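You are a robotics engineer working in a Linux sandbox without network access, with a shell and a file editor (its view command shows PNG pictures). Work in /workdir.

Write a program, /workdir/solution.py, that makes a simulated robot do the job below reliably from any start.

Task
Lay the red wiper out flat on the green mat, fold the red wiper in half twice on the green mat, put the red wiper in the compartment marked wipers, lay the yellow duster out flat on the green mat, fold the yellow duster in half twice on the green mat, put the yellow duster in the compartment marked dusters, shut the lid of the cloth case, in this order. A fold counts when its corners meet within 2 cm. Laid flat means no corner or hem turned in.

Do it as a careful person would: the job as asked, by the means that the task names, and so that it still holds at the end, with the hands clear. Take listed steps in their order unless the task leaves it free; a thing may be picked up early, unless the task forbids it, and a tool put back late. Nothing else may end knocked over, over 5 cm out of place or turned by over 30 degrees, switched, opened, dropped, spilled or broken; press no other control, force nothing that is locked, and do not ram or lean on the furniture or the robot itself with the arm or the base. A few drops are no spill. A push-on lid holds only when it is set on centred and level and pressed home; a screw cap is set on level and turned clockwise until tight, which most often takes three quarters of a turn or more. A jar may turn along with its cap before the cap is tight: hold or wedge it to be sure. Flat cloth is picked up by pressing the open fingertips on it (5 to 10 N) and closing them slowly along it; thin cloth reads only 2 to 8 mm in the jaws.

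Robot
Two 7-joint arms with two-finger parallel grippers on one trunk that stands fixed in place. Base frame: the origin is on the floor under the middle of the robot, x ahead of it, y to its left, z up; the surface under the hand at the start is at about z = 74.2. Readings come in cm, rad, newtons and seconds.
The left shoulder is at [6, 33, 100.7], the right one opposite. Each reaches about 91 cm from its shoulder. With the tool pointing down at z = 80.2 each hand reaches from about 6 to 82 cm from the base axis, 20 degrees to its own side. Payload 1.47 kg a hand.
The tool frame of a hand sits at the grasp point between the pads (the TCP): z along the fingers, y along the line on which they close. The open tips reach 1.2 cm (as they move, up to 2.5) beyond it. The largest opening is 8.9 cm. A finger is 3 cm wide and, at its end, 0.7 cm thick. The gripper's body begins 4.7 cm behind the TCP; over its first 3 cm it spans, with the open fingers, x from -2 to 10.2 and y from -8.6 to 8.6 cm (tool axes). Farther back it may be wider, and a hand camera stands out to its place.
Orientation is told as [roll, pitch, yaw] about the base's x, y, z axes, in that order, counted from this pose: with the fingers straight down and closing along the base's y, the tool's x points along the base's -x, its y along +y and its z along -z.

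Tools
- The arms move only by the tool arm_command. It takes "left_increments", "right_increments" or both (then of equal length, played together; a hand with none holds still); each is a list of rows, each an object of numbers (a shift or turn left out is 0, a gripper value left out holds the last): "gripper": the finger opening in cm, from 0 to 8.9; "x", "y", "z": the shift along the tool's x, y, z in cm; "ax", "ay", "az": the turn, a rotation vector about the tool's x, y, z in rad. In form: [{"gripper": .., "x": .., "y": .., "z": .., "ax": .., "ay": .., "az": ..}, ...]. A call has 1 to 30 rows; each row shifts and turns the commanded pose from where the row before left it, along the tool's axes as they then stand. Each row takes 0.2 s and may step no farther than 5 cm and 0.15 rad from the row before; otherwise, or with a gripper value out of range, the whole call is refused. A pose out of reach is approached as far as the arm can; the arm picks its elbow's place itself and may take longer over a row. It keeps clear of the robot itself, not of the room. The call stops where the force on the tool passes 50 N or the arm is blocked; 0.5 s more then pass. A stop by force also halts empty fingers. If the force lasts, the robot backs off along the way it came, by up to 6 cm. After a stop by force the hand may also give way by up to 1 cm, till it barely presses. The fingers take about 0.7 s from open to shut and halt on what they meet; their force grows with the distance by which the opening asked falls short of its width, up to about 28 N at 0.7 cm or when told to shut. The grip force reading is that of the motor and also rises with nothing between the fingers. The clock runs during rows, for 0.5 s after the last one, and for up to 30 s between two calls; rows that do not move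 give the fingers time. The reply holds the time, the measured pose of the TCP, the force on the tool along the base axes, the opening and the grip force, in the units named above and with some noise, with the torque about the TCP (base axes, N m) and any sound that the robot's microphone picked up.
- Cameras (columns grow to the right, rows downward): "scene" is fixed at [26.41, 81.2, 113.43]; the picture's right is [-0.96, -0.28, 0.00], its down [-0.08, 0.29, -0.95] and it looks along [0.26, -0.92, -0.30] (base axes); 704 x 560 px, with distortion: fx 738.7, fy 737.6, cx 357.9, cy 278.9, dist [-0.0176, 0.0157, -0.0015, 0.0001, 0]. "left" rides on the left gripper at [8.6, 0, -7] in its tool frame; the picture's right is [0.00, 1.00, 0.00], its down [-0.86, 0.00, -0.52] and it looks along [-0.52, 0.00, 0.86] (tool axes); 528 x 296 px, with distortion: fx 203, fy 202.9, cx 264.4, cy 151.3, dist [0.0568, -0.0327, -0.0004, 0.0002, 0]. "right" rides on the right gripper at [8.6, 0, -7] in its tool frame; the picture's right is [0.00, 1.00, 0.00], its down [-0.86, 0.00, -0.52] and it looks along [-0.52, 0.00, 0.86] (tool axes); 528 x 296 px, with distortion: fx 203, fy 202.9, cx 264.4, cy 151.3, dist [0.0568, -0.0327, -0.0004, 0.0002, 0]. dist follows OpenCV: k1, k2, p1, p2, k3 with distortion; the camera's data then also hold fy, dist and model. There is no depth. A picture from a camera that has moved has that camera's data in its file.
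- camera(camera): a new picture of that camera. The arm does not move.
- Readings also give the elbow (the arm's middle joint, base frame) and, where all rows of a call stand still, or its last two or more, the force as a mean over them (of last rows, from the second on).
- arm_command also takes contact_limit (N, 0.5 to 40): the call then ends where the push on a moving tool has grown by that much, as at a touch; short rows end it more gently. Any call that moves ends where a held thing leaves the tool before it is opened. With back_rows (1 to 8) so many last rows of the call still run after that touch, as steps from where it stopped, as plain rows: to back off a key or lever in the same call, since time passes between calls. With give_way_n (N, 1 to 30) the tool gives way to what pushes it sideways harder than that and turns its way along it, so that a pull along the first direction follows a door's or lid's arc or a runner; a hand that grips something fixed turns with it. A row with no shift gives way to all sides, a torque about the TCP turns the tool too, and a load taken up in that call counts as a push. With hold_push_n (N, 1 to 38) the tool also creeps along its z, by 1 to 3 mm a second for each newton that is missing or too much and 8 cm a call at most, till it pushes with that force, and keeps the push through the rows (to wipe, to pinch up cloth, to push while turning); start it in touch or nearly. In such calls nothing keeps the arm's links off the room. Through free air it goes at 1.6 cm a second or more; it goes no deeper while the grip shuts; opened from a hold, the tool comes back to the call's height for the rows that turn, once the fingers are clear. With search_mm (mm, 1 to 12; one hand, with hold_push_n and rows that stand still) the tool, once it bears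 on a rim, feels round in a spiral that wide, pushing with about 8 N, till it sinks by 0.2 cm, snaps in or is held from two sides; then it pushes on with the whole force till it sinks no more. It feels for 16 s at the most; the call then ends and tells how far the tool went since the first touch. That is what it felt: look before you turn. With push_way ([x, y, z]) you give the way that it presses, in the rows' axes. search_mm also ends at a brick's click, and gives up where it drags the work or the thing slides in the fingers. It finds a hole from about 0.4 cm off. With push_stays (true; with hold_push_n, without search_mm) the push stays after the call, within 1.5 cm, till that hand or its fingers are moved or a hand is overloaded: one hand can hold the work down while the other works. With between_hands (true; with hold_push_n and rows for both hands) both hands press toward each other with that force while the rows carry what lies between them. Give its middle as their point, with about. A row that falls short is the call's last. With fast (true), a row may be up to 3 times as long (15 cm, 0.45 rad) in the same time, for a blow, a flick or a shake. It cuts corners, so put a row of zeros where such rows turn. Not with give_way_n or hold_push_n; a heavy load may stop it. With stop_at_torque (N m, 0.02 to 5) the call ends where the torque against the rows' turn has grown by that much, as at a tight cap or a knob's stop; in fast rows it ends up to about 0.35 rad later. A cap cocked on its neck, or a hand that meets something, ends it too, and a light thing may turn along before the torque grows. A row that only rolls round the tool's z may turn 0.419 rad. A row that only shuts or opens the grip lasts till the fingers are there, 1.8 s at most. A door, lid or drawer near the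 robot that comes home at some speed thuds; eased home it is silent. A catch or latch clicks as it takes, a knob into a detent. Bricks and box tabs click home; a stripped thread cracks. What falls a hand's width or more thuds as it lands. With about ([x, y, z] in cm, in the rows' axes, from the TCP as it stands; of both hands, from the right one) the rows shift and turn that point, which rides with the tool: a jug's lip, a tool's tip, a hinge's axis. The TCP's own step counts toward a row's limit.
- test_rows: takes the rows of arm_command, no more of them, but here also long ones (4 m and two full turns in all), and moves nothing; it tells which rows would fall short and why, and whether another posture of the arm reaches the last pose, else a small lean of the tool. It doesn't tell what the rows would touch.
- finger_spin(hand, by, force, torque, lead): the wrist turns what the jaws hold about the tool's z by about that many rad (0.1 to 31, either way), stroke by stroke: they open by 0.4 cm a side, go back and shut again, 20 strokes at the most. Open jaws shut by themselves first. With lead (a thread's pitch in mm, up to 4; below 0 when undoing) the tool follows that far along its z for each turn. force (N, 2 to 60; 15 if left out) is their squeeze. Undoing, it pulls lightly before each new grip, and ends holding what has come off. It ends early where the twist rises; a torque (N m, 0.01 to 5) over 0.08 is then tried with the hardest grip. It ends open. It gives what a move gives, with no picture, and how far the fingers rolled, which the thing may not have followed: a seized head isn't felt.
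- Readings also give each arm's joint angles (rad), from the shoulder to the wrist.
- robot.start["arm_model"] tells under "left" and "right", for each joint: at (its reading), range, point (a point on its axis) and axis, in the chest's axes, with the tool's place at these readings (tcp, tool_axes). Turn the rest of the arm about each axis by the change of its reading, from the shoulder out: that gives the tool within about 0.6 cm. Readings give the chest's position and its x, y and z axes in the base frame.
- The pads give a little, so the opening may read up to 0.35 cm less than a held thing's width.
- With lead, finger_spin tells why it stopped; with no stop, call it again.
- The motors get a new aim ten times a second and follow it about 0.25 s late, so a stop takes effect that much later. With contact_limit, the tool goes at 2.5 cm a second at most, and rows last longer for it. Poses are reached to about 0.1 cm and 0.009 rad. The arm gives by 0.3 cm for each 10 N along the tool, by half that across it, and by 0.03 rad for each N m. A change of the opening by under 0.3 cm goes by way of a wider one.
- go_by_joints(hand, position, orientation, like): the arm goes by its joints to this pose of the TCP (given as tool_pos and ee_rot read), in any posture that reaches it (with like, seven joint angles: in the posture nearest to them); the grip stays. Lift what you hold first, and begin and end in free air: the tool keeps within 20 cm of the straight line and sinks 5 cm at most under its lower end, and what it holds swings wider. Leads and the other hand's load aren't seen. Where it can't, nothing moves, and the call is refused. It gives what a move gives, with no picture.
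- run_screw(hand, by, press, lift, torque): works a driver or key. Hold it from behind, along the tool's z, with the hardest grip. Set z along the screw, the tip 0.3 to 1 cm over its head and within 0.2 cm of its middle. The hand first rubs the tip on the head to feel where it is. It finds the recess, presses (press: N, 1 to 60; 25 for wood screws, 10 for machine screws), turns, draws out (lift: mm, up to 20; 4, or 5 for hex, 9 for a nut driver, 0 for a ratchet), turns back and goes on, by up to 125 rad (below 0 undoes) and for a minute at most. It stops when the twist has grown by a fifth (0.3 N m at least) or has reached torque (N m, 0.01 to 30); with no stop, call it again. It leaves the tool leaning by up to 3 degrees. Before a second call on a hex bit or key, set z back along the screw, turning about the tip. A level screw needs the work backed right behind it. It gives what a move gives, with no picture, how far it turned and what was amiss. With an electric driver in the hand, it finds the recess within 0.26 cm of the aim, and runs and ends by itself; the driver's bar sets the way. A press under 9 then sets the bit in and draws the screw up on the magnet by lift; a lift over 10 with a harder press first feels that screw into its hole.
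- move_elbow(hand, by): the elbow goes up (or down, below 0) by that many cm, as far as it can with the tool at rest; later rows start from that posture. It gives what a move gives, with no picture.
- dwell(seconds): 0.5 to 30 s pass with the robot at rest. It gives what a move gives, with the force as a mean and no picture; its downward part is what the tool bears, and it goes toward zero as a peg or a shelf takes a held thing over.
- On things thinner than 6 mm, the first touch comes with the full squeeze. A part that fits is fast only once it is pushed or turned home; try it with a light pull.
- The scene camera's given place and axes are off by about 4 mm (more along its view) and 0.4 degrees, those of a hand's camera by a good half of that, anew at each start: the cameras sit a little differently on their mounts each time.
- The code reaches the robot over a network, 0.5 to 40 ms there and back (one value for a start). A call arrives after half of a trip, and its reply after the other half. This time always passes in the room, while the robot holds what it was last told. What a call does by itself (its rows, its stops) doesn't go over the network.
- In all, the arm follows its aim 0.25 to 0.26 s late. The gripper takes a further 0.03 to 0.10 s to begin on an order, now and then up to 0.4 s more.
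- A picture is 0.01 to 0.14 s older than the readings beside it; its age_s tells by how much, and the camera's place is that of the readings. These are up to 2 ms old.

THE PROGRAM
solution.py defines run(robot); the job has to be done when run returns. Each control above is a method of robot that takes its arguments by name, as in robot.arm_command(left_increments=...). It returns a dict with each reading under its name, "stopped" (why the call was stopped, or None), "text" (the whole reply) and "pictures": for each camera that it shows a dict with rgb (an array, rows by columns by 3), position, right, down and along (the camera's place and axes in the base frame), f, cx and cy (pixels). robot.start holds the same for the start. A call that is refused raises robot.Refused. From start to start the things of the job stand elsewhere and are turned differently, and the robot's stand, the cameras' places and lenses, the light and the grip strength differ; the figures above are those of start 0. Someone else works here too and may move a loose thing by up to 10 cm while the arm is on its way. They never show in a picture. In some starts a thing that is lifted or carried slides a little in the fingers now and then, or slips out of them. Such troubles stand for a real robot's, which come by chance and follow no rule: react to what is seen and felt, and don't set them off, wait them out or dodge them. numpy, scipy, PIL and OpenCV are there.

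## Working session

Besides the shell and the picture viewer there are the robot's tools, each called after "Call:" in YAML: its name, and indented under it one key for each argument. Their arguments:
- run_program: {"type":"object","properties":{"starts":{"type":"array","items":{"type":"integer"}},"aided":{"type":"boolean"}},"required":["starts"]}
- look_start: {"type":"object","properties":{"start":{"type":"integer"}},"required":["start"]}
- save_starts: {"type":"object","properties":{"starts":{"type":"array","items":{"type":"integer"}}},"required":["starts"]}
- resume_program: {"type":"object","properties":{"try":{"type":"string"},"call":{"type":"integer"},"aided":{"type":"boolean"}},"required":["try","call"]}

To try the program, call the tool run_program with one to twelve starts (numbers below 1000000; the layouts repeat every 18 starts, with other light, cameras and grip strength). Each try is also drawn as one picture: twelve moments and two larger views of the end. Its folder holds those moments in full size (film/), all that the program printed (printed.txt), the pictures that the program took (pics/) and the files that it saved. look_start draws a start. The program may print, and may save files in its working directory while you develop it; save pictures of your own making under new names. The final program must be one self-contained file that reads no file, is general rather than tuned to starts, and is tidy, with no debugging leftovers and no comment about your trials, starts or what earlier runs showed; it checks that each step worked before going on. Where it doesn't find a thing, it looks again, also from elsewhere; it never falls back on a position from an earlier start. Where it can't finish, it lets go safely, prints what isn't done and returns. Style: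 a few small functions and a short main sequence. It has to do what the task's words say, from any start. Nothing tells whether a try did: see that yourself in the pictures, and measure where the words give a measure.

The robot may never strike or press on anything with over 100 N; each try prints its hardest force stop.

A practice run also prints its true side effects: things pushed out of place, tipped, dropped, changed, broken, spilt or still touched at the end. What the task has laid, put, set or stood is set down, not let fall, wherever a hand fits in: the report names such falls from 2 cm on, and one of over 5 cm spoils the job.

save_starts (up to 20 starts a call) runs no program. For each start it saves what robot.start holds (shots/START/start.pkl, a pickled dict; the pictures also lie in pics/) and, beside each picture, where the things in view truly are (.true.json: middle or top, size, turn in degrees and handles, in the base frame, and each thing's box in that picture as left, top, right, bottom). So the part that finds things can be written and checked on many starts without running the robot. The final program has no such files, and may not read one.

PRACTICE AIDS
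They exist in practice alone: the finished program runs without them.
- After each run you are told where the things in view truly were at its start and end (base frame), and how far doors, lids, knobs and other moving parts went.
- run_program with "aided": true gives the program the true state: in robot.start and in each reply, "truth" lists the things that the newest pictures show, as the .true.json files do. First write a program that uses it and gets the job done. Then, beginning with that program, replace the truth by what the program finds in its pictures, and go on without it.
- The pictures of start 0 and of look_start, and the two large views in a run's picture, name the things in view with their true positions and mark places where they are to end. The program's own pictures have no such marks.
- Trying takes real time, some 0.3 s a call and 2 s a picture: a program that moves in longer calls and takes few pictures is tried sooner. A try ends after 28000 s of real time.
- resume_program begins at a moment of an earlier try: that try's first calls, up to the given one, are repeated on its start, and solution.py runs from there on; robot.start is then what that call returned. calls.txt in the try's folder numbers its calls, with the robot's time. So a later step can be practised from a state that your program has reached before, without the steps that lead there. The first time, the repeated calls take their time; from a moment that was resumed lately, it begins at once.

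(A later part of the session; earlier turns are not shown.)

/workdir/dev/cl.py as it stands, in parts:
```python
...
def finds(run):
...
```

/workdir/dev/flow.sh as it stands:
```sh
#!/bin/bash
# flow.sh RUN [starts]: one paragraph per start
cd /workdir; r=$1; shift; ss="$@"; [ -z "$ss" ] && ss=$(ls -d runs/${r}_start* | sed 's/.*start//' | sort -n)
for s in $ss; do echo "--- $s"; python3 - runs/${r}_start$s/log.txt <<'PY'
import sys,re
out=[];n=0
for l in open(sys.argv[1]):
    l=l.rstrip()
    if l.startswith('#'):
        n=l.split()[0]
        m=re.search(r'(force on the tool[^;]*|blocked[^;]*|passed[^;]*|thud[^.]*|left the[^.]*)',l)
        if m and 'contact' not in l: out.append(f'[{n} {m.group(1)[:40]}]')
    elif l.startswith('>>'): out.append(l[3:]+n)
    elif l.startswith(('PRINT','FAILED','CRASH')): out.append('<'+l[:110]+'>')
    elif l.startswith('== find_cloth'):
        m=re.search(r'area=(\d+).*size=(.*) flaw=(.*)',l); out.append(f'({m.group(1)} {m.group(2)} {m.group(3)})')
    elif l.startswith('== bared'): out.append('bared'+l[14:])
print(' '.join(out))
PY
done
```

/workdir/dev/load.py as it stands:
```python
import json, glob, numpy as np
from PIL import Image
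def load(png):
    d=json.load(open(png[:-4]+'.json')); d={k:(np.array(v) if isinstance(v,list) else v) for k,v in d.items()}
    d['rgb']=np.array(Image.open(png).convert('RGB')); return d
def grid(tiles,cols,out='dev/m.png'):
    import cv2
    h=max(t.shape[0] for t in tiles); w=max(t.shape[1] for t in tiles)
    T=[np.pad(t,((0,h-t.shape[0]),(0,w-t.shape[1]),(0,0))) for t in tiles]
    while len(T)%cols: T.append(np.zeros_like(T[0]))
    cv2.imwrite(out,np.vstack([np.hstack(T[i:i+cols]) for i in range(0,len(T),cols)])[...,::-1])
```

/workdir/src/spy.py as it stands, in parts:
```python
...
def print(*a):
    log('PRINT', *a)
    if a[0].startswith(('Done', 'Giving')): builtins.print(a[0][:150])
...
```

View /workdir/start0/pics/000_scene.png

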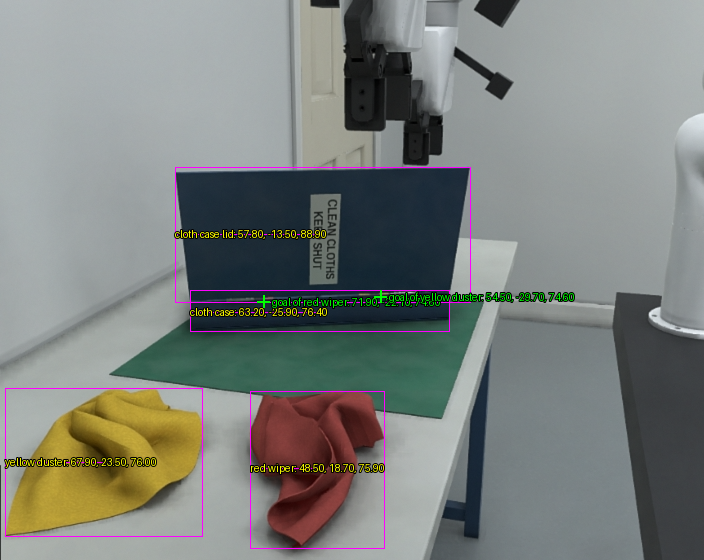

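```bash
cd /workdir; python3 dev/cl.py 5 11 16 022_1:stow 022_4:stow 022_6:stow 022_7:stow 022_9:stow; dev/flow.sh 022 1 4 6 7 9
```

```text
--- 1
carry_case#6 lay_flat#19 (266 [15.06, 19.3] 16.46) open_up#21 lay_out#33 [#35 force on the tool changed by as much as ] (621 [23.0, 27.71] 12.65) lay_out#45 [#47 force on the tool changed by as much as ] (777 [26.49, 28.99] 3.45) unroll#53 (844 [28.88, 28.81] 1.32) unroll#60 (843 [28.9, 28.96] 1.42) lay_out#71 [#73 force on the tool changed by as much as ] (786 [26.59, 29.11] 3.51) unroll#79 (843 [28.74, 28.96] 1.51) lay_out#90 [#92 force on the tool changed by as much as ] (783 [26.56, 29.17] 3.19) unroll#98 (855 [29.0, 29.16] 0.81) fold_first#105 (855 [29.0, 29.19] 0.80) fold_down#113 fold_second#117 (444 [29.88, 14.61] 15.32) bared 1.35 bared 2.0 fold_down#139 stow#143 (229 [15.45, 14.91] 17.09) carry_case#148 (230 [15.46, 14.98] 17.01) (220 [14.54, 15.75] 15.58) carry_case#179 shut_lid#193 [#201 left the tool; the commanded pose is now] <PRINT shut_lid: a move was stopped (stopped in row 4 (right hand): the held thing left the tool; the commanded> <CRASH Traceback (most recent call last):>
--- 4
carry_case#6 lay_flat#18 (262 [12.95, 21.68] 17.28) open_up#20 lay_out#32 [#34 force on the tool changed by as much as ] (420 [17.81, 28.05] 15.49) lay_out#44 [#46 force on the tool changed by as much as ] (742 [26.24, 27.83] 4.84) unroll#52 (831 [29.17, 28.62] 1.80) unroll#59 (866 [29.39, 29.15] 1.02) unroll#66 (861 [29.13, 29.17] 1.06) lay_out#77 [#79 force on the tool changed by as much as ] (796 [26.54, 29.39] 3.43) unroll#85 (872 [29.49, 29.24] 1.21) lay_out#96 [#98 force on the tool changed by as much as ] (798 [26.77, 29.39] 3.11) unroll#104 (875 [29.33, 29.46] 0.87) fold_first#111 (879 [29.51, 29.45] 0.98) fold_down#119 fold_second#123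 (445 [29.68, 14.74] 14.98) bared 0.0 bared 1.65 fold_down#145 stow#149 (233 [15.56, 14.67] 15.51) carry_case#154 (230 [15.54, 14.61] 15.59) (208 [13.94, 15.15] 16.70) carry_case#184 shut_lid#196 <PRINT shut_lid: the right arm fell short; trying again> [#206 thud] shut_lid#207
--- 6
carry_case#6 lay_flat#19 (253 [21.28, 15.67] 18.85) open_up#21 lay_out#33 [#35 force on the tool changed by as much as ] (686 [27.5, 25.68] 6.19) lay_out#45 [#47 force on the tool changed by as much as ] (773 [26.26, 29.15] 4.33) unroll#53 (858 [29.24, 29.06] 1.38) unroll#60 (857 [29.2, 29.04] 1.44) lay_out#71 [#73 force on the tool changed by as much as ] (794 [26.61, 29.37] 3.11) unroll#79 (866 [29.22, 29.28] 0.82) fold_first#86 (864 [29.09, 29.3] 0.83) fold_down#94 fold_second#98 (437 [29.45, 14.62] 15.32) bared 0.0 bared 2.0 fold_down#120 stow#124 (230 [15.51, 14.85] 14.97) carry_case#129 (229 [15.36, 14.91] 14.83) (216 [14.18, 15.47] 15.77) carry_case#159 shut_lid#171 [#179 thud] <PRINT shut_lid: the right arm fell short; trying again> shut_lid#182
--- 7
carry_case#6 lay_flat#18 (232 [13.6, 17.51] 19.57) open_up#20 lay_out#32 [#34 force on the tool changed by as much as ] (380 [24.69, 45.18] 34.36) lay_out#44 [#46 force on the tool changed by as much as ] (548 [24.51, 22.19] 13.09) lay_out#57 [#59 force on the tool changed by as much as ] (681 [26.76, 24.57] 5.59) lay_out#70 [#72 force on the tool changed by as much as ] (755 [27.05, 27.68] 4.77) unroll#78 (867 [29.45, 29.14] 0.87) fold_first#85 (864 [29.28, 29.08] 0.98) fold_down#93 fold_second#97 <PRINT fold_second: the right arm fell short; trying again> fold_second#102 (457 [30.69, 14.76] 15.28) bared 1.15 bared 2.1 fold_down#124 stow#128 (239 [15.85, 15.0] 15.80) carry_case#133 (236 [15.69, 14.97] 15.72) <PRINT stow: the left arm fell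 short; trying again> stow#163 (219 [15.0, 15.65] 15.42) carry_case#168 (205 [14.68, 13.83] 16.06) (203 [14.44, 14.79] 16.57) carry_case#200 shut_lid#213 [#222 thud] <CRASH Traceback (most recent call last):>
--- 9
carry_case#6 lay_flat#18 (232 [20.85, 12.82] 20.01) open_up#20 lay_out#32 [#34 force on the tool changed by as much as ] (521 [21.84, 24.78] 14.34) lay_out#44 (394 [19.84, 28.7] 12.61) lay_out#56 [#58 force on the tool changed by as much as ] (748 [26.05, 28.26] 3.65) unroll#64 (825 [28.3, 28.7] 2.01) lay_out#75 [#77 force on the tool changed by as much as ] (775 [26.36, 29.04] 3.56) unroll#83 (822 [28.03, 28.78] 2.33) unroll#90 (837 [28.66, 28.72] 1.48) unroll#97 (834 [28.48, 28.77] 1.37) lay_out#108 [#110 force on the tool changed by as much as ] (776 [26.4, 28.97] 3.30) unroll#116 (830 [28.1, 29.07] 2.95) lay_out#127 [#129 force on the tool changed by as much as ] (774 [26.2, 29.13] 3.54) unroll#135 (853 [29.02, 29.03] 1.03) unroll#142 (845 [28.7, 28.98] 1.28) lay_out#153 [#155 force on the tool changed by as much as ] (782 [26.39, 29.15] 3.45) unroll#161 (825 [27.63, 29.11] 2.07) lay_out#172 [#174 force on the tool changed by as much as ] (773 [26.09, 29.21] 3.82) unroll#180 (850 [28.88, 29.05] 1.03) unroll#187 (849 [28.94, 28.93] 0.94) fold_first#194 (846 [28.82, 28.98] 0.97) fold_down#202 fold_second#206 (431 [29.3, 14.48] 15.32) bared 0.0 bared 1.75 fold_down#228 stow#232 (216 [14.69, 14.63] 15.88) carry_case#237 [#244 force on the tool changed by as much as ] (214 [14.6, 14.57] 15.83) (201 [14.48, 14.49] 17.60) carry_case#268 [#275 force on the tool passed its limit at 50] <PRINT move_case: a move was stopped (stopped in row 29 (right hand): the force on the tool passed its limit at> [#277 left the tool; the commanded pose is now] carry_case#283 [#286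 force on the tool changed by as much as ] <PRINT move_case: the case is no longer where it was seen; trying again> carry_case#292 shut_lid#304 [#311 force on the tool passed its limit at 11] <PRINT shut_lid: a move was stopped (stopped in row 25 (right hand): the force on the tool passed its limit at > [#312 thud] shut_lid#314
```

View /workdir/dev/m.png

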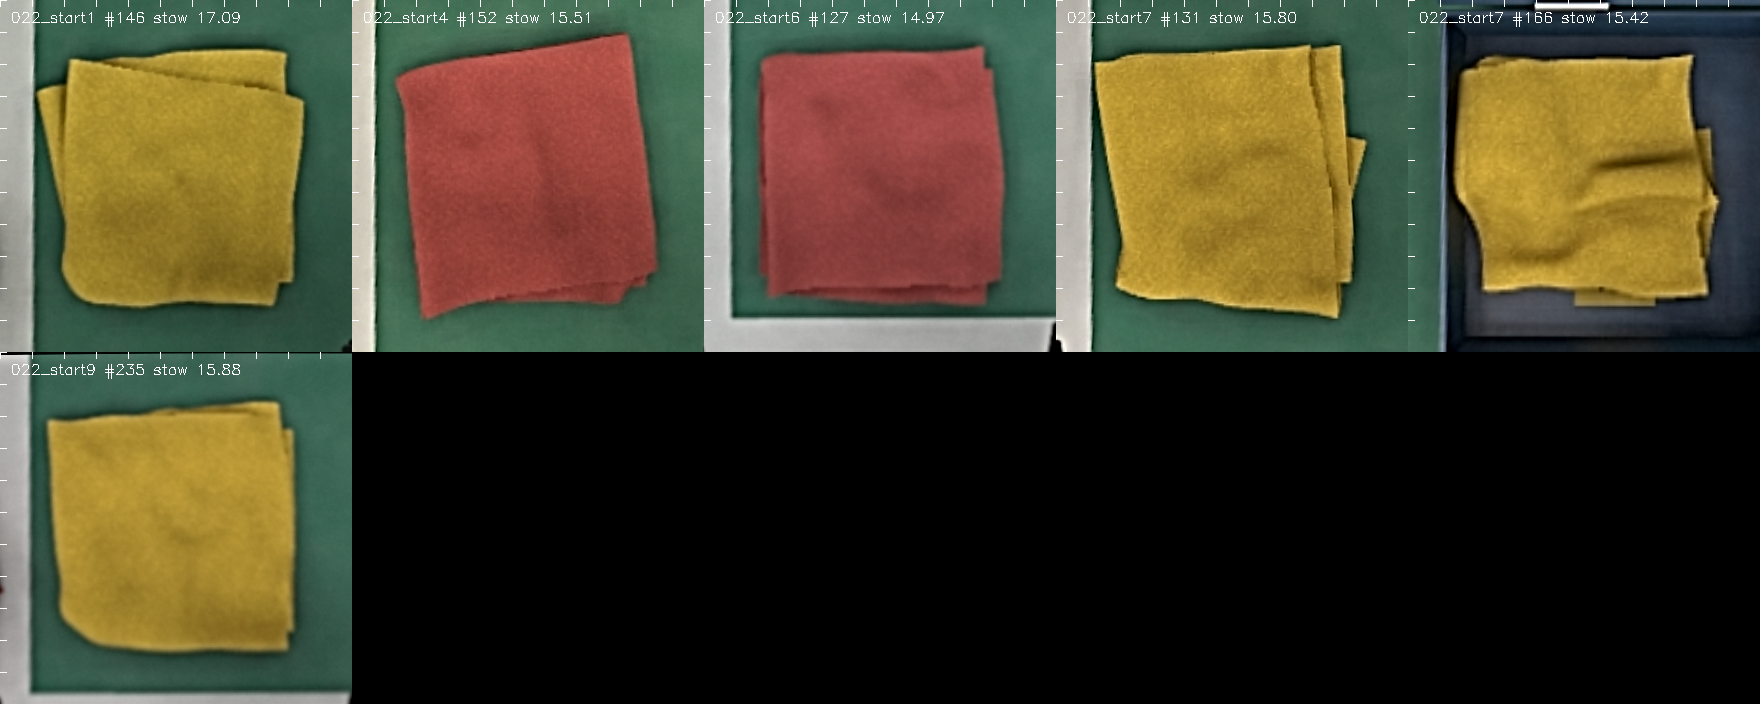

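```bash
cd /workdir; python3 dev/cl.py 5 11 16 022_1:-1 022_4:-1 022_6:-1 022_7:-1 022_9:-1 022_1:fold_second 022_4:fold_second 022_6:fold_second 022_7:fold_second 022_9:fold_second; ls runs/022_start7; sed -n 150,165p runs/022_start7/calls.txt | cut -c1-300; grep -n "#15[0-9] \|#16[0-3] " runs/022_start7/log.txt | cut -c1-260
```

```text
calls.txt
film
film.png
log.txt
pics
printed.txt
solution.py
150 344.1 s camera
151 344.1 s camera
152 345.3 s arm_command
153 348.1 s arm_command
154 349.2 s arm_command
155 352.0 s arm_command
156 354.7 s arm_command
157 359.3 s arm_command
158 360.2 s arm_command
159 361.2 s arm_command
160 362.2 s arm_command
161 363.1 s arm_command
162 367.5 s arm_command
163 371.8 s arm_command
164 374.9 s arm_command
165 376.3 s arm_command
194:#150 pic pics/185_left.png [41.21, 14.62, 81.18, 4.68, 0.1, -0.07] 3.79
197:#151 pic pics/186_right.png [40.91, 1.59, 81.35, 1.54, 0.1, 0.07] 3.84
200:#152 t=345.3 real=1509 l:[41.1, 13.47, 77.7] f=[0.3, -0.5, 0.3] w=3.79 j7=2.435 r:[39.86, 1.09, 77.43] f=[0.0, -1.0, -0.8] w=3.84 j7=2.089 
201:#153 t=348.1 real=1533 l:[43.07, 13.27, 76.99] f=[-2.5, 1.2, 6.5] w=0.62 j7=2.47 r:[41.73, 1.03, 76.9] f=[-4.4, 0.3, 6.5] w=0.29 j7=2.035 
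202:#154 t=349.2 real=1544 l:[43.14, 13.32, 79.32] f=[-0.7, 0.1, 0.3] w=0.32 j7=2.374 r:[41.79, 0.96, 79.08] f=[0.2, 0.1, 0.8] w=0.29 j7=2.089 
203:#155 t=352.0 real=1569 l:[51.0, 12.99, 96.83] f=[-0.5, 0.3, -0.6] w=0.32 j7=2.126 r:[49.66, 0.72, 96.76] f=[-0.2, -0.2, 0.0] w=0.29 j7=2.159 
204:#156 t=354.7 real=1590 l:[49.47, -7.0, 96.55] f=[0.2, 0.2, -0.4] w=0.32 j7=2.676 r:[49.59, -19.33, 96.54] f=[-0.2, 0.7, 0.8] w=0.29 j7=2.032 
205:#157 t=359.3 real=1624 l:[39.82, -6.82, 78.71] f=[-0.5, -0.9, -0.7] w=0.32 j7=3.068 r:[39.32, -19.49, 78.44] f=[0.2, 1.5, 0.1] w=0.29 j7=1.988  left hand out of reach, approached as far as the arm can: row 20 (row 20: joint 1, 7 at its end (1 is at the sho
206:#158 t=360.2 real=1630 l:[39.88, -6.79, 78.69] f=[-0.1, -0.2, -0.7] w=1.99 j7=3.061 r:[39.31, -19.49, 78.43] f=[0.6, 0.9, -0.2] w=1.96 j7=1.988 
207:#159 t=361.2 real=1635 l:[38.71, -6.75, 78.92] f=[-0.4, 1.2, -0.7] w=1.99 j7=3.068 r:[37.41, -19.3, 78.93] f=[-1.2, 0.5, -0.4] w=1.96 j7=2.197  left hand out of reach, approached as far as the arm can: row 2 (row 2: joint 1, 7 at its end (1 is at the shoul
209:#160 t=362.2 real=1640 l:[38.72, -6.75, 78.94] f=[-0.6, -0.8, 0.2] w=2.52 j7=3.061 r:[37.38, -19.33, 78.93] f=[-0.8, 0.2, 0.2] w=2.47 j7=2.197 
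210:#161 t=363.1 real=1643 l:[38.78, -6.84, 85.1] f=[0.3, 0.0, -0.5] w=2.52 j7=2.965 r:[37.32, -19.26, 85.07] f=[-0.1, -0.6, 0.1] w=2.47 j7=2.342 
211:#162 t=367.5 real=1650 l:[38.0, 42.07, 110.13] f=[0.1, 0.4, 0.2] w=2.52 j7=0.859 
212:#163 t=371.8 real=1657 r:[39.87, -48.24, 109.76] f=[-0.3, 0.4, -0.2] w=2.47 j7=0.461 
```

View /workdir/dev/m.png

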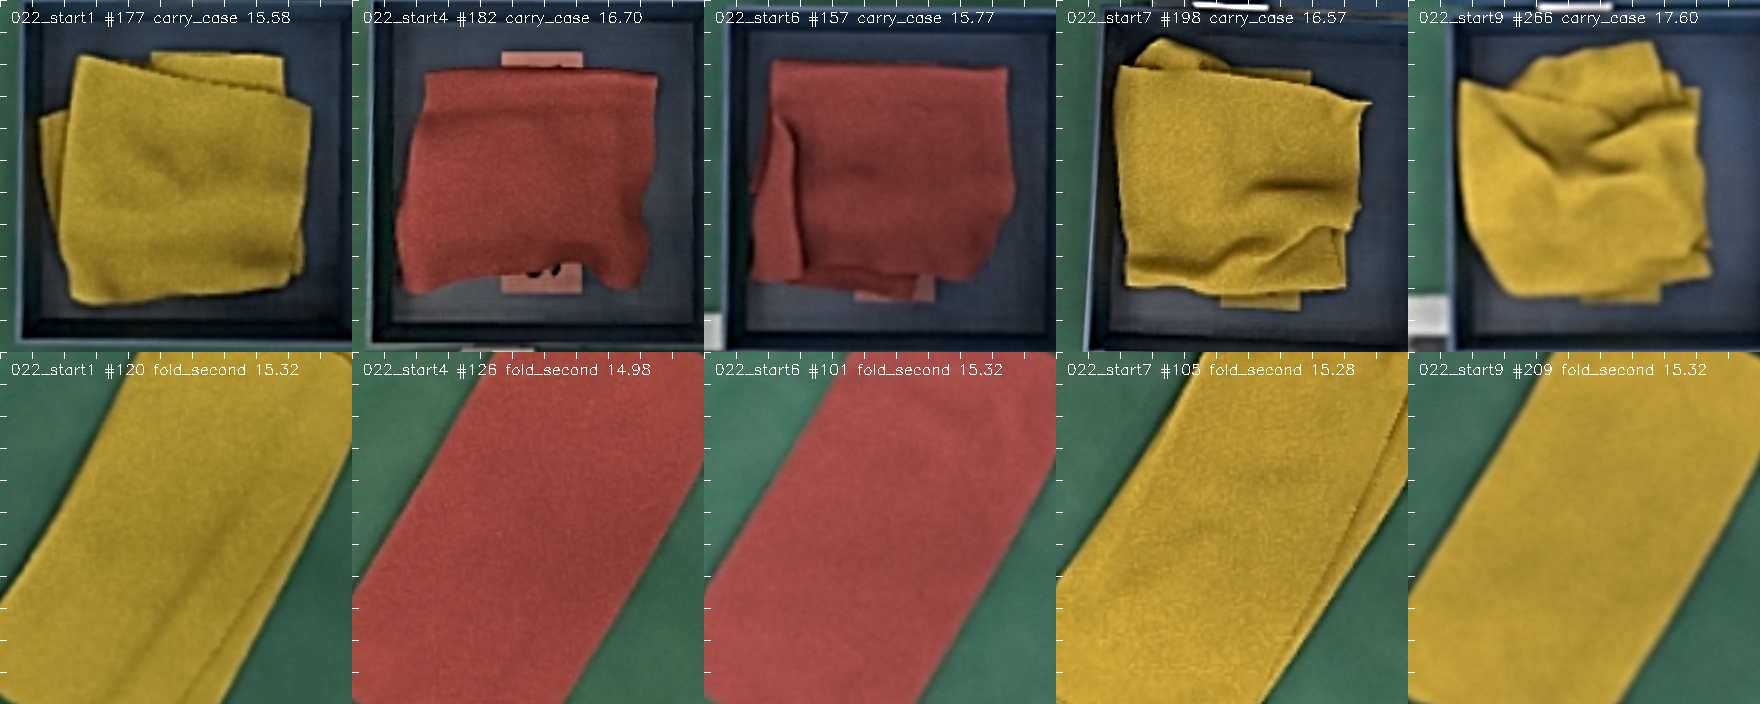

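```bash
cd /workdir; python3 dev/cl.py 5 18 10 022_1:fold_first 022_4:fold_first 022_6:fold_first 022_7:fold_first 022_9:fold_first 022_1:fold_second 022_4:fold_second 022_6:fold_second 022_7:fold_second 022_9:fold_second; grep -A14 ">> fold_first" runs/022_start1/log.txt | cut -c1-220 | tail -9;  grep -A24 ">> fold_first" runs/022_start7/log.txt | cut -c1-220 | tail -19; cat shots/0/pics/*right*.true.json | head -c 1500
```

```text
== true_up [0.0, 0.0, 0.0]
== find_edge [[51.3, 8.88], [-1.0, 0.01], 26.9]
#110 pic pics/141_right.png [50.76, -17.73, 80.48, 1.57, -0.0, -0.0] 3.99
== true_up [0.33, 0.38, 0.2]
== find_edge [[51.15, -20.9], [1.0, -0.01], 28.4]
#111 t=268.9 real=1099 l:[50.85, 6.92, 76.96] f=[-0.5, 0.1, -0.4] w=3.99 j7=-0.932 r:[50.63, -19.04, 76.97] f=[-0.4, 0.3, -0.1] w=3.99 j7=2.393 
#112 t=278.4 real=1159 l:[50.86, 6.79, 76.85] f=[-2.3, 0.4, 6.6] w=0.86 j7=-0.922 r:[50.7, -18.96, 76.84] f=[-0.9, -0.6, 5.9] w=0.31 j7=2.403 
#113 t=280.8 real=1176 l:[50.72, 6.91, 78.85] f=[0.0, 0.8, -0.6] w=0.16 j7=-0.934 r:[50.51, -18.98, 78.93] f=[-0.1, 0.3, 0.1] w=0.23 j7=2.365 
>> fold_down
== true_up [0.0, 0.0, 0.0]
== find_edge [[51.01, 12.01], [-1.0, 0.01], 29.3]
#90 pic pics/117_right.png [49.78, -15.1, 80.13, 1.54, -0.0, 0.0] 3.97
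== true_up [0.06, -0.1, 0.04]
== find_edge [[49.82, -17.6], [1.0, -0.02], 29.4]
#91 t=212.7 real=962 l:[50.46, 10.05, 77.04] f=[-0.7, -0.3, -0.3] w=3.96 j7=-0.506 r:[49.32, -15.59, 77.14] f=[-1.1, 0.2, -0.3] w=3.97 j7=2.513 
#92 t=220.9 real=1020 l:[50.51, 10.01, 76.83] f=[-0.3, 0.3, 8.3] w=0.26 j7=-0.494 r:[49.42, -15.54, 76.84] f=[0.7, 0.1, 5.6] w=0.26 j7=2.525 
#93 t=222.0 real=1027 l:[50.46, 10.23, 78.98] f=[-0.3, -0.8, -0.6] w=0.26 j7=-0.52 r:[49.34, -15.7, 79.07] f=[0.0, 0.1, 0.6] w=0.23 j7=2.482 
>> fold_down
#94 t=226.7 real=1059 l:[33.61, -4.64, 93.3] f=[0.8, -0.1, -0.8] w=0.26 j7=0.571 r:[56.13, -17.5, 93.04] f=[1.2, -0.4, -0.1] w=0.23 j7=1.279 
#95 t=230.3 real=1085 l:[41.53, 9.2, 77.46] f=[0.0, -0.4, 0.5] w=0.26 j7=0.524 r:[64.09, -3.75, 77.49] f=[0.7, 0.1, 1.2] w=0.29 j7=1.426 
#96 t=231.2 real=1091 l:[41.56, 9.24, 77.42] f=[0.3, -0.1, 0.0] w=2.0 j7=0.529 r:[64.05, -3.72, 77.46] f=[-0.8, 0.4, -0.3] w=1.96 j7=1.426 
#97 t=233.8 real=1100 l:[43.02, 11.89, 87.84] f=[0.1, 0.6, -0.1] w=2.0 j7=0.175 r:[65.37, -1.05, 87.8] f=[0.0, -0.4, 0.3] w=1.96 j7=1.429 
>> fold_second
#98 t=235.3 real=1103 l:[42.82, 11.8, 109.98] f=[0.3, -1.2, 0.4] w=2.0 j7=0.286 r:[65.44, -1.19, 101.21] f=[0.9, -0.7, -0.7] w=1.96 j7=1.414  right hand out of reach, approached as far as the arm can: row 5 (row 5: joint
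PRINT fold_second: the right arm fell short; trying again
#99 t=236.3 real=1105 l:[42.83, 11.8, 110.0] f=[1.2, -0.4, -0.1] w=2.46 j7=0.286 r:[65.44, -1.2, 101.21] f=[-0.4, 0.3, 0.3] w=2.47 j7=1.414 
#100 t=237.2 real=1106 r:[65.34, -1.22, 107.21] f=[-0.4, 0.0, 0.4] w=2.47 j7=1.414 
#101 t=239.7 real=1110 l:[38.09, 42.16, 110.17] f=[0.0, -0.5, -0.3] w=2.46 j7=0.415 
{"time_s": 0.0, "things": [{"name": "red wiper", "centre": [48.5, 18.7, 75.9], "corners": [[44.7, 33.2, 74.9], [43.5, 11.4, 74.2], [55.6, 12.3, 76.8], [47.4, 32.3, 74.9]], "top_z": 79.9, "box": [396, 73, 547, 159]}, {"name": "green mat", "top": [58.7, -14.0, 74.2], "size": [42.0, 42.5], "yaw": -90.0}, {"name": "compartment marked wipers", "top": [71.9, -22.1, 74.6], "size": [18.6, 18.6], "yaw": 113.0}, {"name": "yellow duster", "centre": [67.9, 23.5, 76.0], "corners": [[59.5, 30.4, 75.4], [63.6, 15.0, 75.1], [73.8, 17.3, 74.2], [69.6, 38.0, 74.1]], "top_z": 80.3, "box": [389, 162, 493, 227]}, {"name": "compartment marked dusters", "top": [54.5, -29.7, 74.6], "size": [18.6, 18.6], "yaw": 113.0}, {"name": "cloth case lid", "centre": [57.8, -13.5, 88.9], "handles": [[56.5, -10.4, 98.1]], "moves": "turns", "axis": [-0.92, -0.4, 0.0], "pivot": [59.3, -16.8, 78.9], "now": 110.0, "shut_open": [0.0, 110.0], "box": [164, 75, 325, 321]}, {"name": "cloth case", "centre": [63.2, -25.9, 76.4], "size": [19.4, 38.4, 4.5], "yaw": 113.0, "tilt": 0, "foot_top_z": [74.2, 78.7], "box": [76, 69, 281, 260]}]}
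```

View /workdir/dev/m.png

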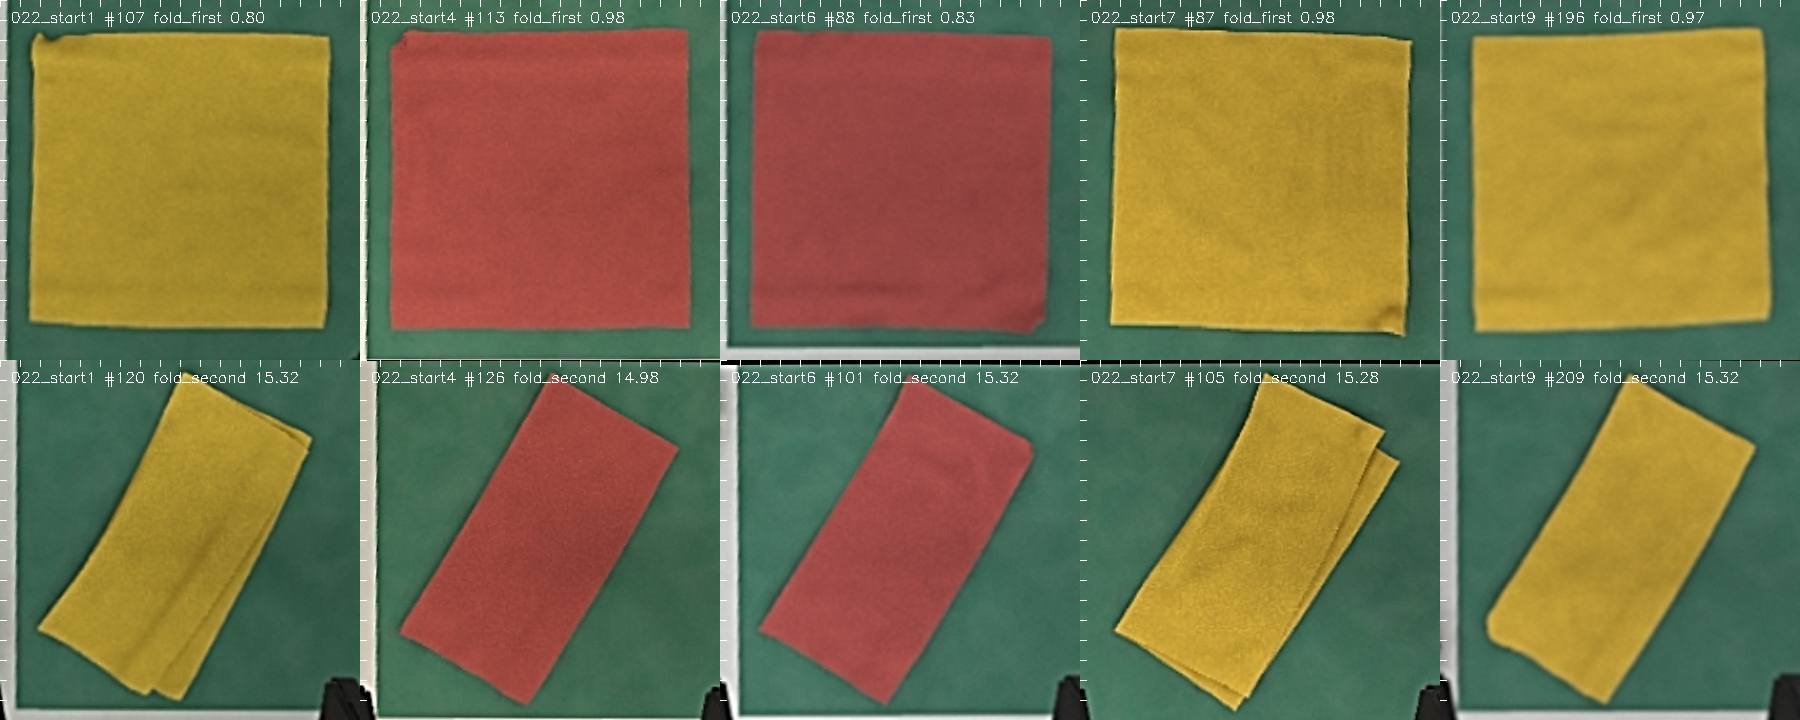

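```bash
cd /workdir; cat > dev/t8.py <<'E'
exec(open('/workdir/dev/cl.py').read().split("if __name__")[0])
for s in range(12):
    print(s,[(n,fl) for st,n,p,c,fl in finds(f'022_start{s}') if float(fl)<3.0 and st=='unroll'])
E
python3 dev/t8.py
```

```text
0 [('93', '1.90'), ('100', '1.26')]
1 [('60', '1.32'), ('67', '1.42'), ('86', '1.51'), ('105', '0.81')]
2 []
3 []
4 [('59', '1.80'), ('66', '1.02'), ('73', '1.06'), ('92', '1.21'), ('111', '0.87')]
5 []
6 [('60', '1.38'), ('67', '1.44'), ('86', '0.82')]
7 [('85', '0.87')]
8 [('105', '1.58'), ('124', '1.31'), ('131', '1.04'), ('150', '1.19'), ('157', '0.65'), ('195', '1.88'), ('202', '1.13')]
9 [('71', '2.01'), ('90', '2.33'), ('97', '1.48'), ('104', '1.37'), ('123', '2.95'), ('142', '1.03'), ('149', '1.28'), ('168', '2.07'), ('187', '1.03'), ('194', '0.94')]
10 []
11 [('60', '2.04'), ('67', '2.02'), ('86', '0.81')]
```

```bash
cd /workdir; python3 dev/cl.py 6 17 9 $(python3 - <<'E'
exec(open('/workdir/dev/cl.py').read().split("if __name__")[0])
out=[]
for s,ns in {0:['93'],1:['60','86'],4:['59','66','92'],6:['60'],8:['105','124','150','195'],9:['71','90','123','142','168','187'],11:['60']}.items():
    F=finds(f'022_start{s}'); out.append(f'022_{s}:'+','.join(str(i) for i,f in enumerate(F) if f[1] in ns or str(int(f[1])+1) in ns or str(int(f[1])-1) in ns))
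print(*out)
E
)
```

```text
(no output)
```

View /workdir/dev/m.png

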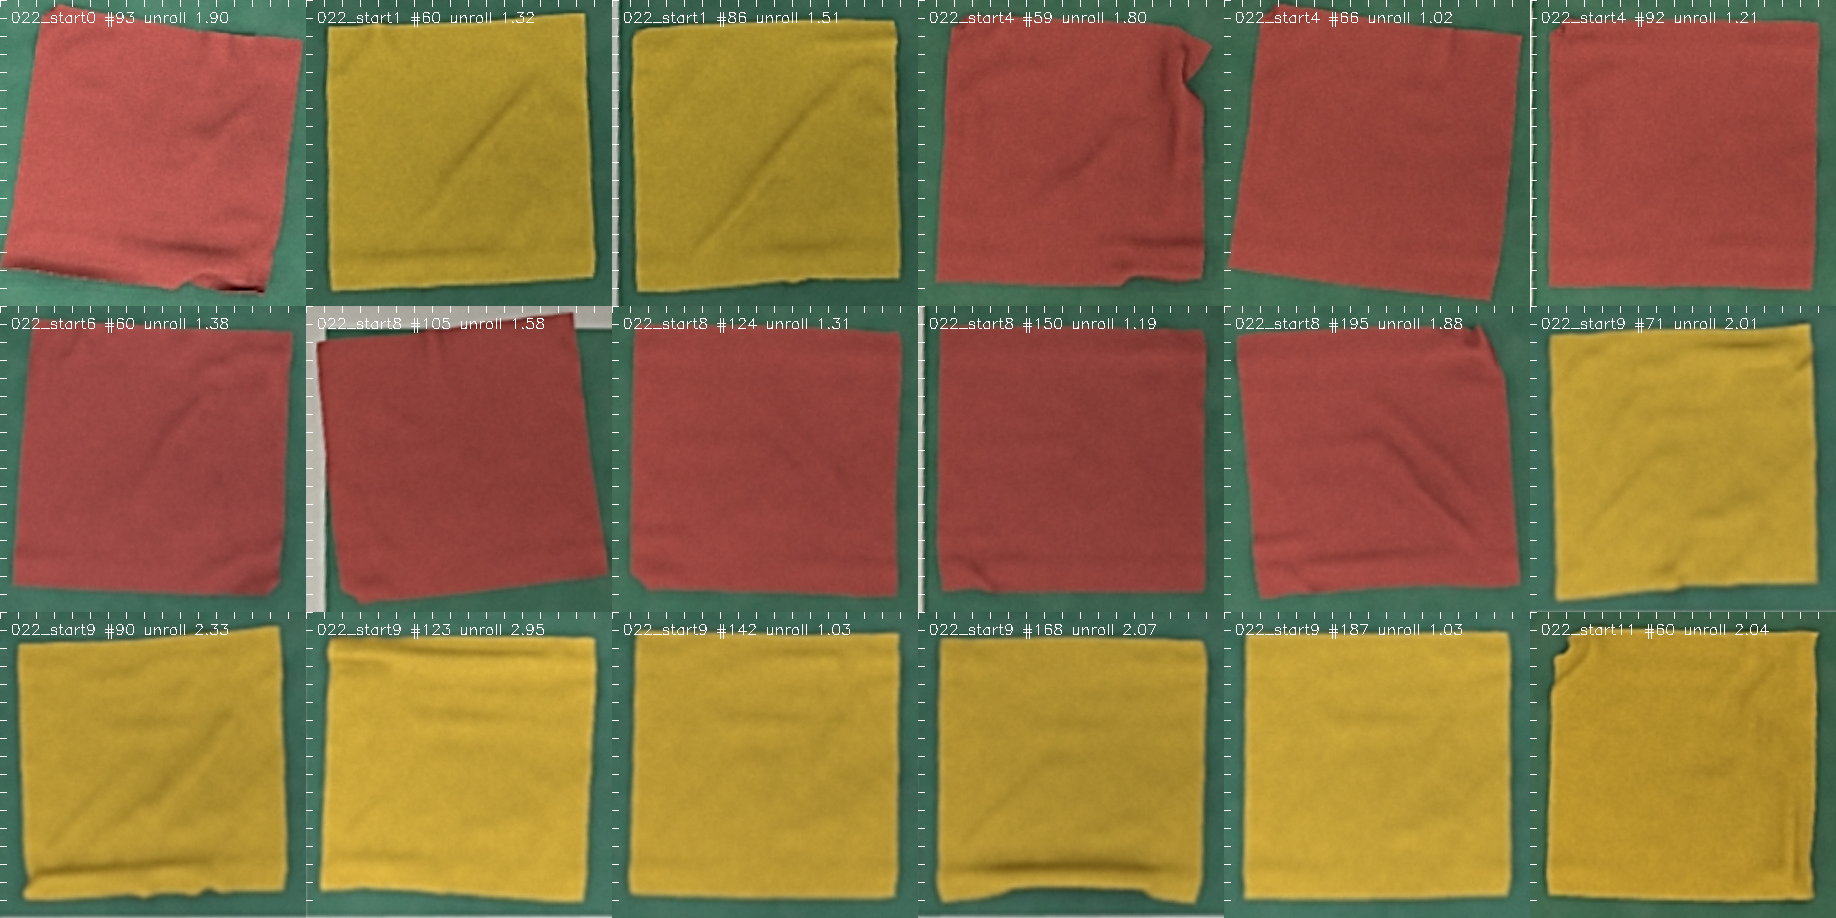

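```bash
cd /workdir; for s in 1 9 4; do grep -A4 ">> unroll" runs/022_start$s/log.txt | grep "^#" | cut -c1-175 | awk 'NR%4==2||NR%4==3' | head -10; echo; done; cat dev/kin.py | head -60
```

```text
#55 t=132.0 real=574 l:[57.88, 6.35, 76.9] f=[0.0, -0.6, 0.2] w=0.36 j7=2.276 r:[57.69, -18.12, 76.89] f=[0.1, 0.2, 0.4] w=0.2 j7=2.421 
#56 t=136.1 real=606 l:[64.19, 6.12, 76.8] f=[-4.4, 0.2, 6.9] w=0.1 j7=2.189 r:[64.04, -18.09, 76.81] f=[-5.2, -1.5, 7.6] w=0.3 j7=2.328 
#62 t=151.7 real=642 l:[62.52, 5.72, 77.1] f=[-0.1, 0.4, -0.1] w=0.32 j7=2.299 r:[63.45, -17.75, 77.07] f=[-0.4, -0.1, 0.3] w=0.32 j7=2.272 
#63 t=155.8 real=672 l:[68.82, 5.83, 76.81] f=[-4.9, 0.2, 6.9] w=0.35 j7=2.196 r:[69.77, -17.36, 76.81] f=[-5.0, 0.0, 7.4] w=0.36 j7=2.162 
#81 t=201.4 real=844 l:[42.67, 7.63, 77.12] f=[-0.6, -0.3, 0.7] w=0.23 j7=2.611 r:[42.34, -16.56, 77.0] f=[-0.7, 0.0, -0.3] w=0.4 j7=2.402 
#82 t=206.0 real=874 l:[36.53, 7.6, 76.81] f=[3.6, -0.5, 4.6] w=0.23 j7=2.658 r:[36.09, -16.47, 76.78] f=[-0.4, 0.7, 6.7] w=0.37 j7=2.335 
#100 t=249.8 real=1036 l:[57.97, 6.9, 77.02] f=[-0.3, 0.1, -0.1] w=0.27 j7=2.224 r:[58.13, -17.61, 77.02] f=[-1.0, 0.8, -0.1] w=0.18 j7=2.372 
#101 t=253.7 real=1066 l:[64.32, 6.69, 76.81] f=[-4.2, -0.4, 6.3] w=0.27 j7=2.15 r:[64.53, -17.42, 76.8] f=[-3.5, 1.6, 5.7] w=0.24 j7=2.283 

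#66 t=162.9 real=799 l:[48.0, -0.6, 77.12] f=[-0.4, -0.3, 0.0] w=0.22 j7=2.604 r:[48.3, -24.05, 76.95] f=[0.0, -0.5, 0.2] w=0.36 j7=1.538 
#67 t=167.3 real=829 l:[41.99, -0.68, 76.8] f=[3.6, 0.6, 7.0] w=0.23 j7=2.695 r:[42.1, -24.07, 76.8] f=[0.9, 0.6, 7.7] w=0.31 j7=1.67 
#85 t=212.7 real=992 l:[62.49, 0.79, 77.09] f=[-0.1, 0.2, 0.5] w=0.42 j7=2.271 r:[62.85, -23.28, 77.06] f=[0.3, -0.4, 0.3] w=0.27 j7=1.372 
#86 t=216.8 real=1021 l:[68.78, 0.74, 76.83] f=[-3.7, -1.0, 6.5] w=0.28 j7=2.166 r:[69.15, -23.09, 76.81] f=[-4.2, 0.0, 6.0] w=0.31 j7=1.41 
#92 t=232.8 real=1058 l:[65.72, 0.89, 76.82] f=[-0.5, -0.4, 1.9] w=0.01 j7=2.311 r:[67.63, -23.03, 76.84] f=[0.1, 0.0, 1.6] w=0.33 j7=1.332 
#93 t=236.7 real=1085 l:[71.18, 1.19, 76.79] f=[-1.1, -1.0, 4.5] w=0.01 j7=2.175 r:[73.01, -22.44, 76.83] f=[-3.7, -0.6, 4.9] w=0.37 j7=1.396  left hand out of reach, approach
#99 t=252.3 real=1116 l:[69.43, 0.95, 76.94] f=[-0.8, 0.4, -0.3] w=0.42 j7=2.265 r:[72.51, -22.07, 77.02] f=[0.1, -0.5, -0.1] w=0.27 j7=1.358 
#100 t=255.3 real=1132 l:[71.19, 1.09, 76.84] f=[1.1, 0.5, 5.1] w=0.21 j7=2.213 r:[74.29, -21.91, 76.79] f=[-4.8, -0.3, 6.7] w=0.34 j7=1.388  left hand out of reach, approache
#118 t=301.2 real=1290 l:[47.32, 2.32, 77.16] f=[0.3, -0.6, -0.4] w=0.35 j7=2.567 r:[47.17, -21.9, 76.99] f=[0.3, -0.3, -0.7] w=0.36 j7=1.649 
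#119 t=306.1 real=1317 l:[41.06, 2.27, 76.78] f=[-0.7, 0.4, 6.1] w=0.0 j7=2.648 r:[41.21, -21.78, 76.81] f=[4.7, 0.5, 4.8] w=0.36 j7=1.784 

#54 t=124.8 real=594 l:[58.0, 5.39, 76.94] f=[0.8, 0.0, -0.2] w=0.4 j7=2.288 r:[56.53, -14.88, 77.1] f=[0.2, -0.4, 1.2] w=0.31 j7=1.302 
#55 t=128.9 real=630 l:[64.25, 4.71, 76.82] f=[-4.6, 0.9, 7.4] w=0.4 j7=2.196 r:[62.95, -15.28, 76.81] f=[-3.9, -0.6, 5.3] w=0.31 j7=1.349 
#61 t=143.1 real=664 l:[63.42, 4.86, 77.14] f=[-0.4, -0.8, 0.0] w=0.26 j7=2.241 r:[61.92, -17.95, 77.02] f=[0.6, 0.0, 0.2] w=0.36 j7=1.29 
#62 t=147.3 real=697 l:[69.69, 4.35, 76.82] f=[-4.3, 0.3, 7.1] w=0.36 j7=2.115 r:[68.29, -18.3, 76.82] f=[-4.9, 0.4, 6.0] w=0.45 j7=1.367 
#68 t=163.0 real=730 l:[68.53, 4.11, 77.06] f=[-0.8, 0.2, -0.1] w=0.29 j7=2.103 r:[65.48, -19.29, 76.93] f=[-0.6, -0.6, 0.3] w=0.27 j7=1.37 
#69 t=165.7 real=752 l:[72.16, 3.61, 76.81] f=[-4.2, 1.0, 5.9] w=0.31 j7=1.962 r:[69.42, -19.75, 76.82] f=[-4.5, 1.1, 5.4] w=0.32 j7=1.424  left hand out of reach, approached 
#87 t=211.4 real=935 l:[42.49, 7.27, 77.05] f=[0.2, 0.8, 0.1] w=0.39 j7=1.578 r:[42.91, -17.08, 76.91] f=[0.7, -0.2, 0.6] w=0.26 j7=1.635 
#88 t=215.3 real=965 l:[36.36, 7.14, 76.81] f=[3.1, -0.9, 5.1] w=0.26 j7=1.644 r:[36.87, -17.06, 76.81] f=[5.0, 0.6, 6.3] w=0.29 j7=1.934 
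#106 t=259.7 real=1148 l:[57.81, 6.6, 77.15] f=[0.3, 0.7, 0.4] w=0.35 j7=2.3 r:[58.2, -17.72, 77.06] f=[0.0, -0.1, 0.8] w=0.24 j7=1.281 
#107 t=264.5 real=1179 l:[64.26, 6.57, 76.83] f=[-2.7, 0.4, 5.7] w=0.01 j7=2.215 r:[64.5, -17.58, 76.82] f=[-3.7, 0.7, 4.8] w=0.28 j7=1.328 

import pickle, numpy as np
from scipy.spatial.transform import Rotation as Rot
np.set_printoptions(precision=2,suppress=True,linewidth=200)
def fk(m,q):
    R=np.eye(3); t=np.zeros(3); P=[];A=[]
    for p,a,d in zip(np.array(m['point']),np.array(m['axis']),q-np.array(m['at'])):
        P.append(R@p+t);A.append(R@a)
        Ri=Rot.from_rotvec(a/np.linalg.norm(a)*d).as_matrix()
        t=R@(p-Ri@p)+t; R=R@Ri
    return R@m['tcp']+t, R@np.array(m['tool_axes']).T, np.array(P),np.array(A)
if __name__=='__main__':
    for s in range(18):
        st=pickle.load(open(f'shots/{s}/start.pkl','rb'))
        print(s,np.array(st['left_joint angles']),np.array(st['right_joint angles']), np.array(st['left_elbow']),np.array(st['right_elbow']), st['arm_model']['left']['point'][0], st['arm_model']['right']['point'][0])
    for h in ('left','right'):
        p,R,P,A=fk(st['arm_model'][h],np.zeros(7)); print(h,p,R,P,A,sep='\n')
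```

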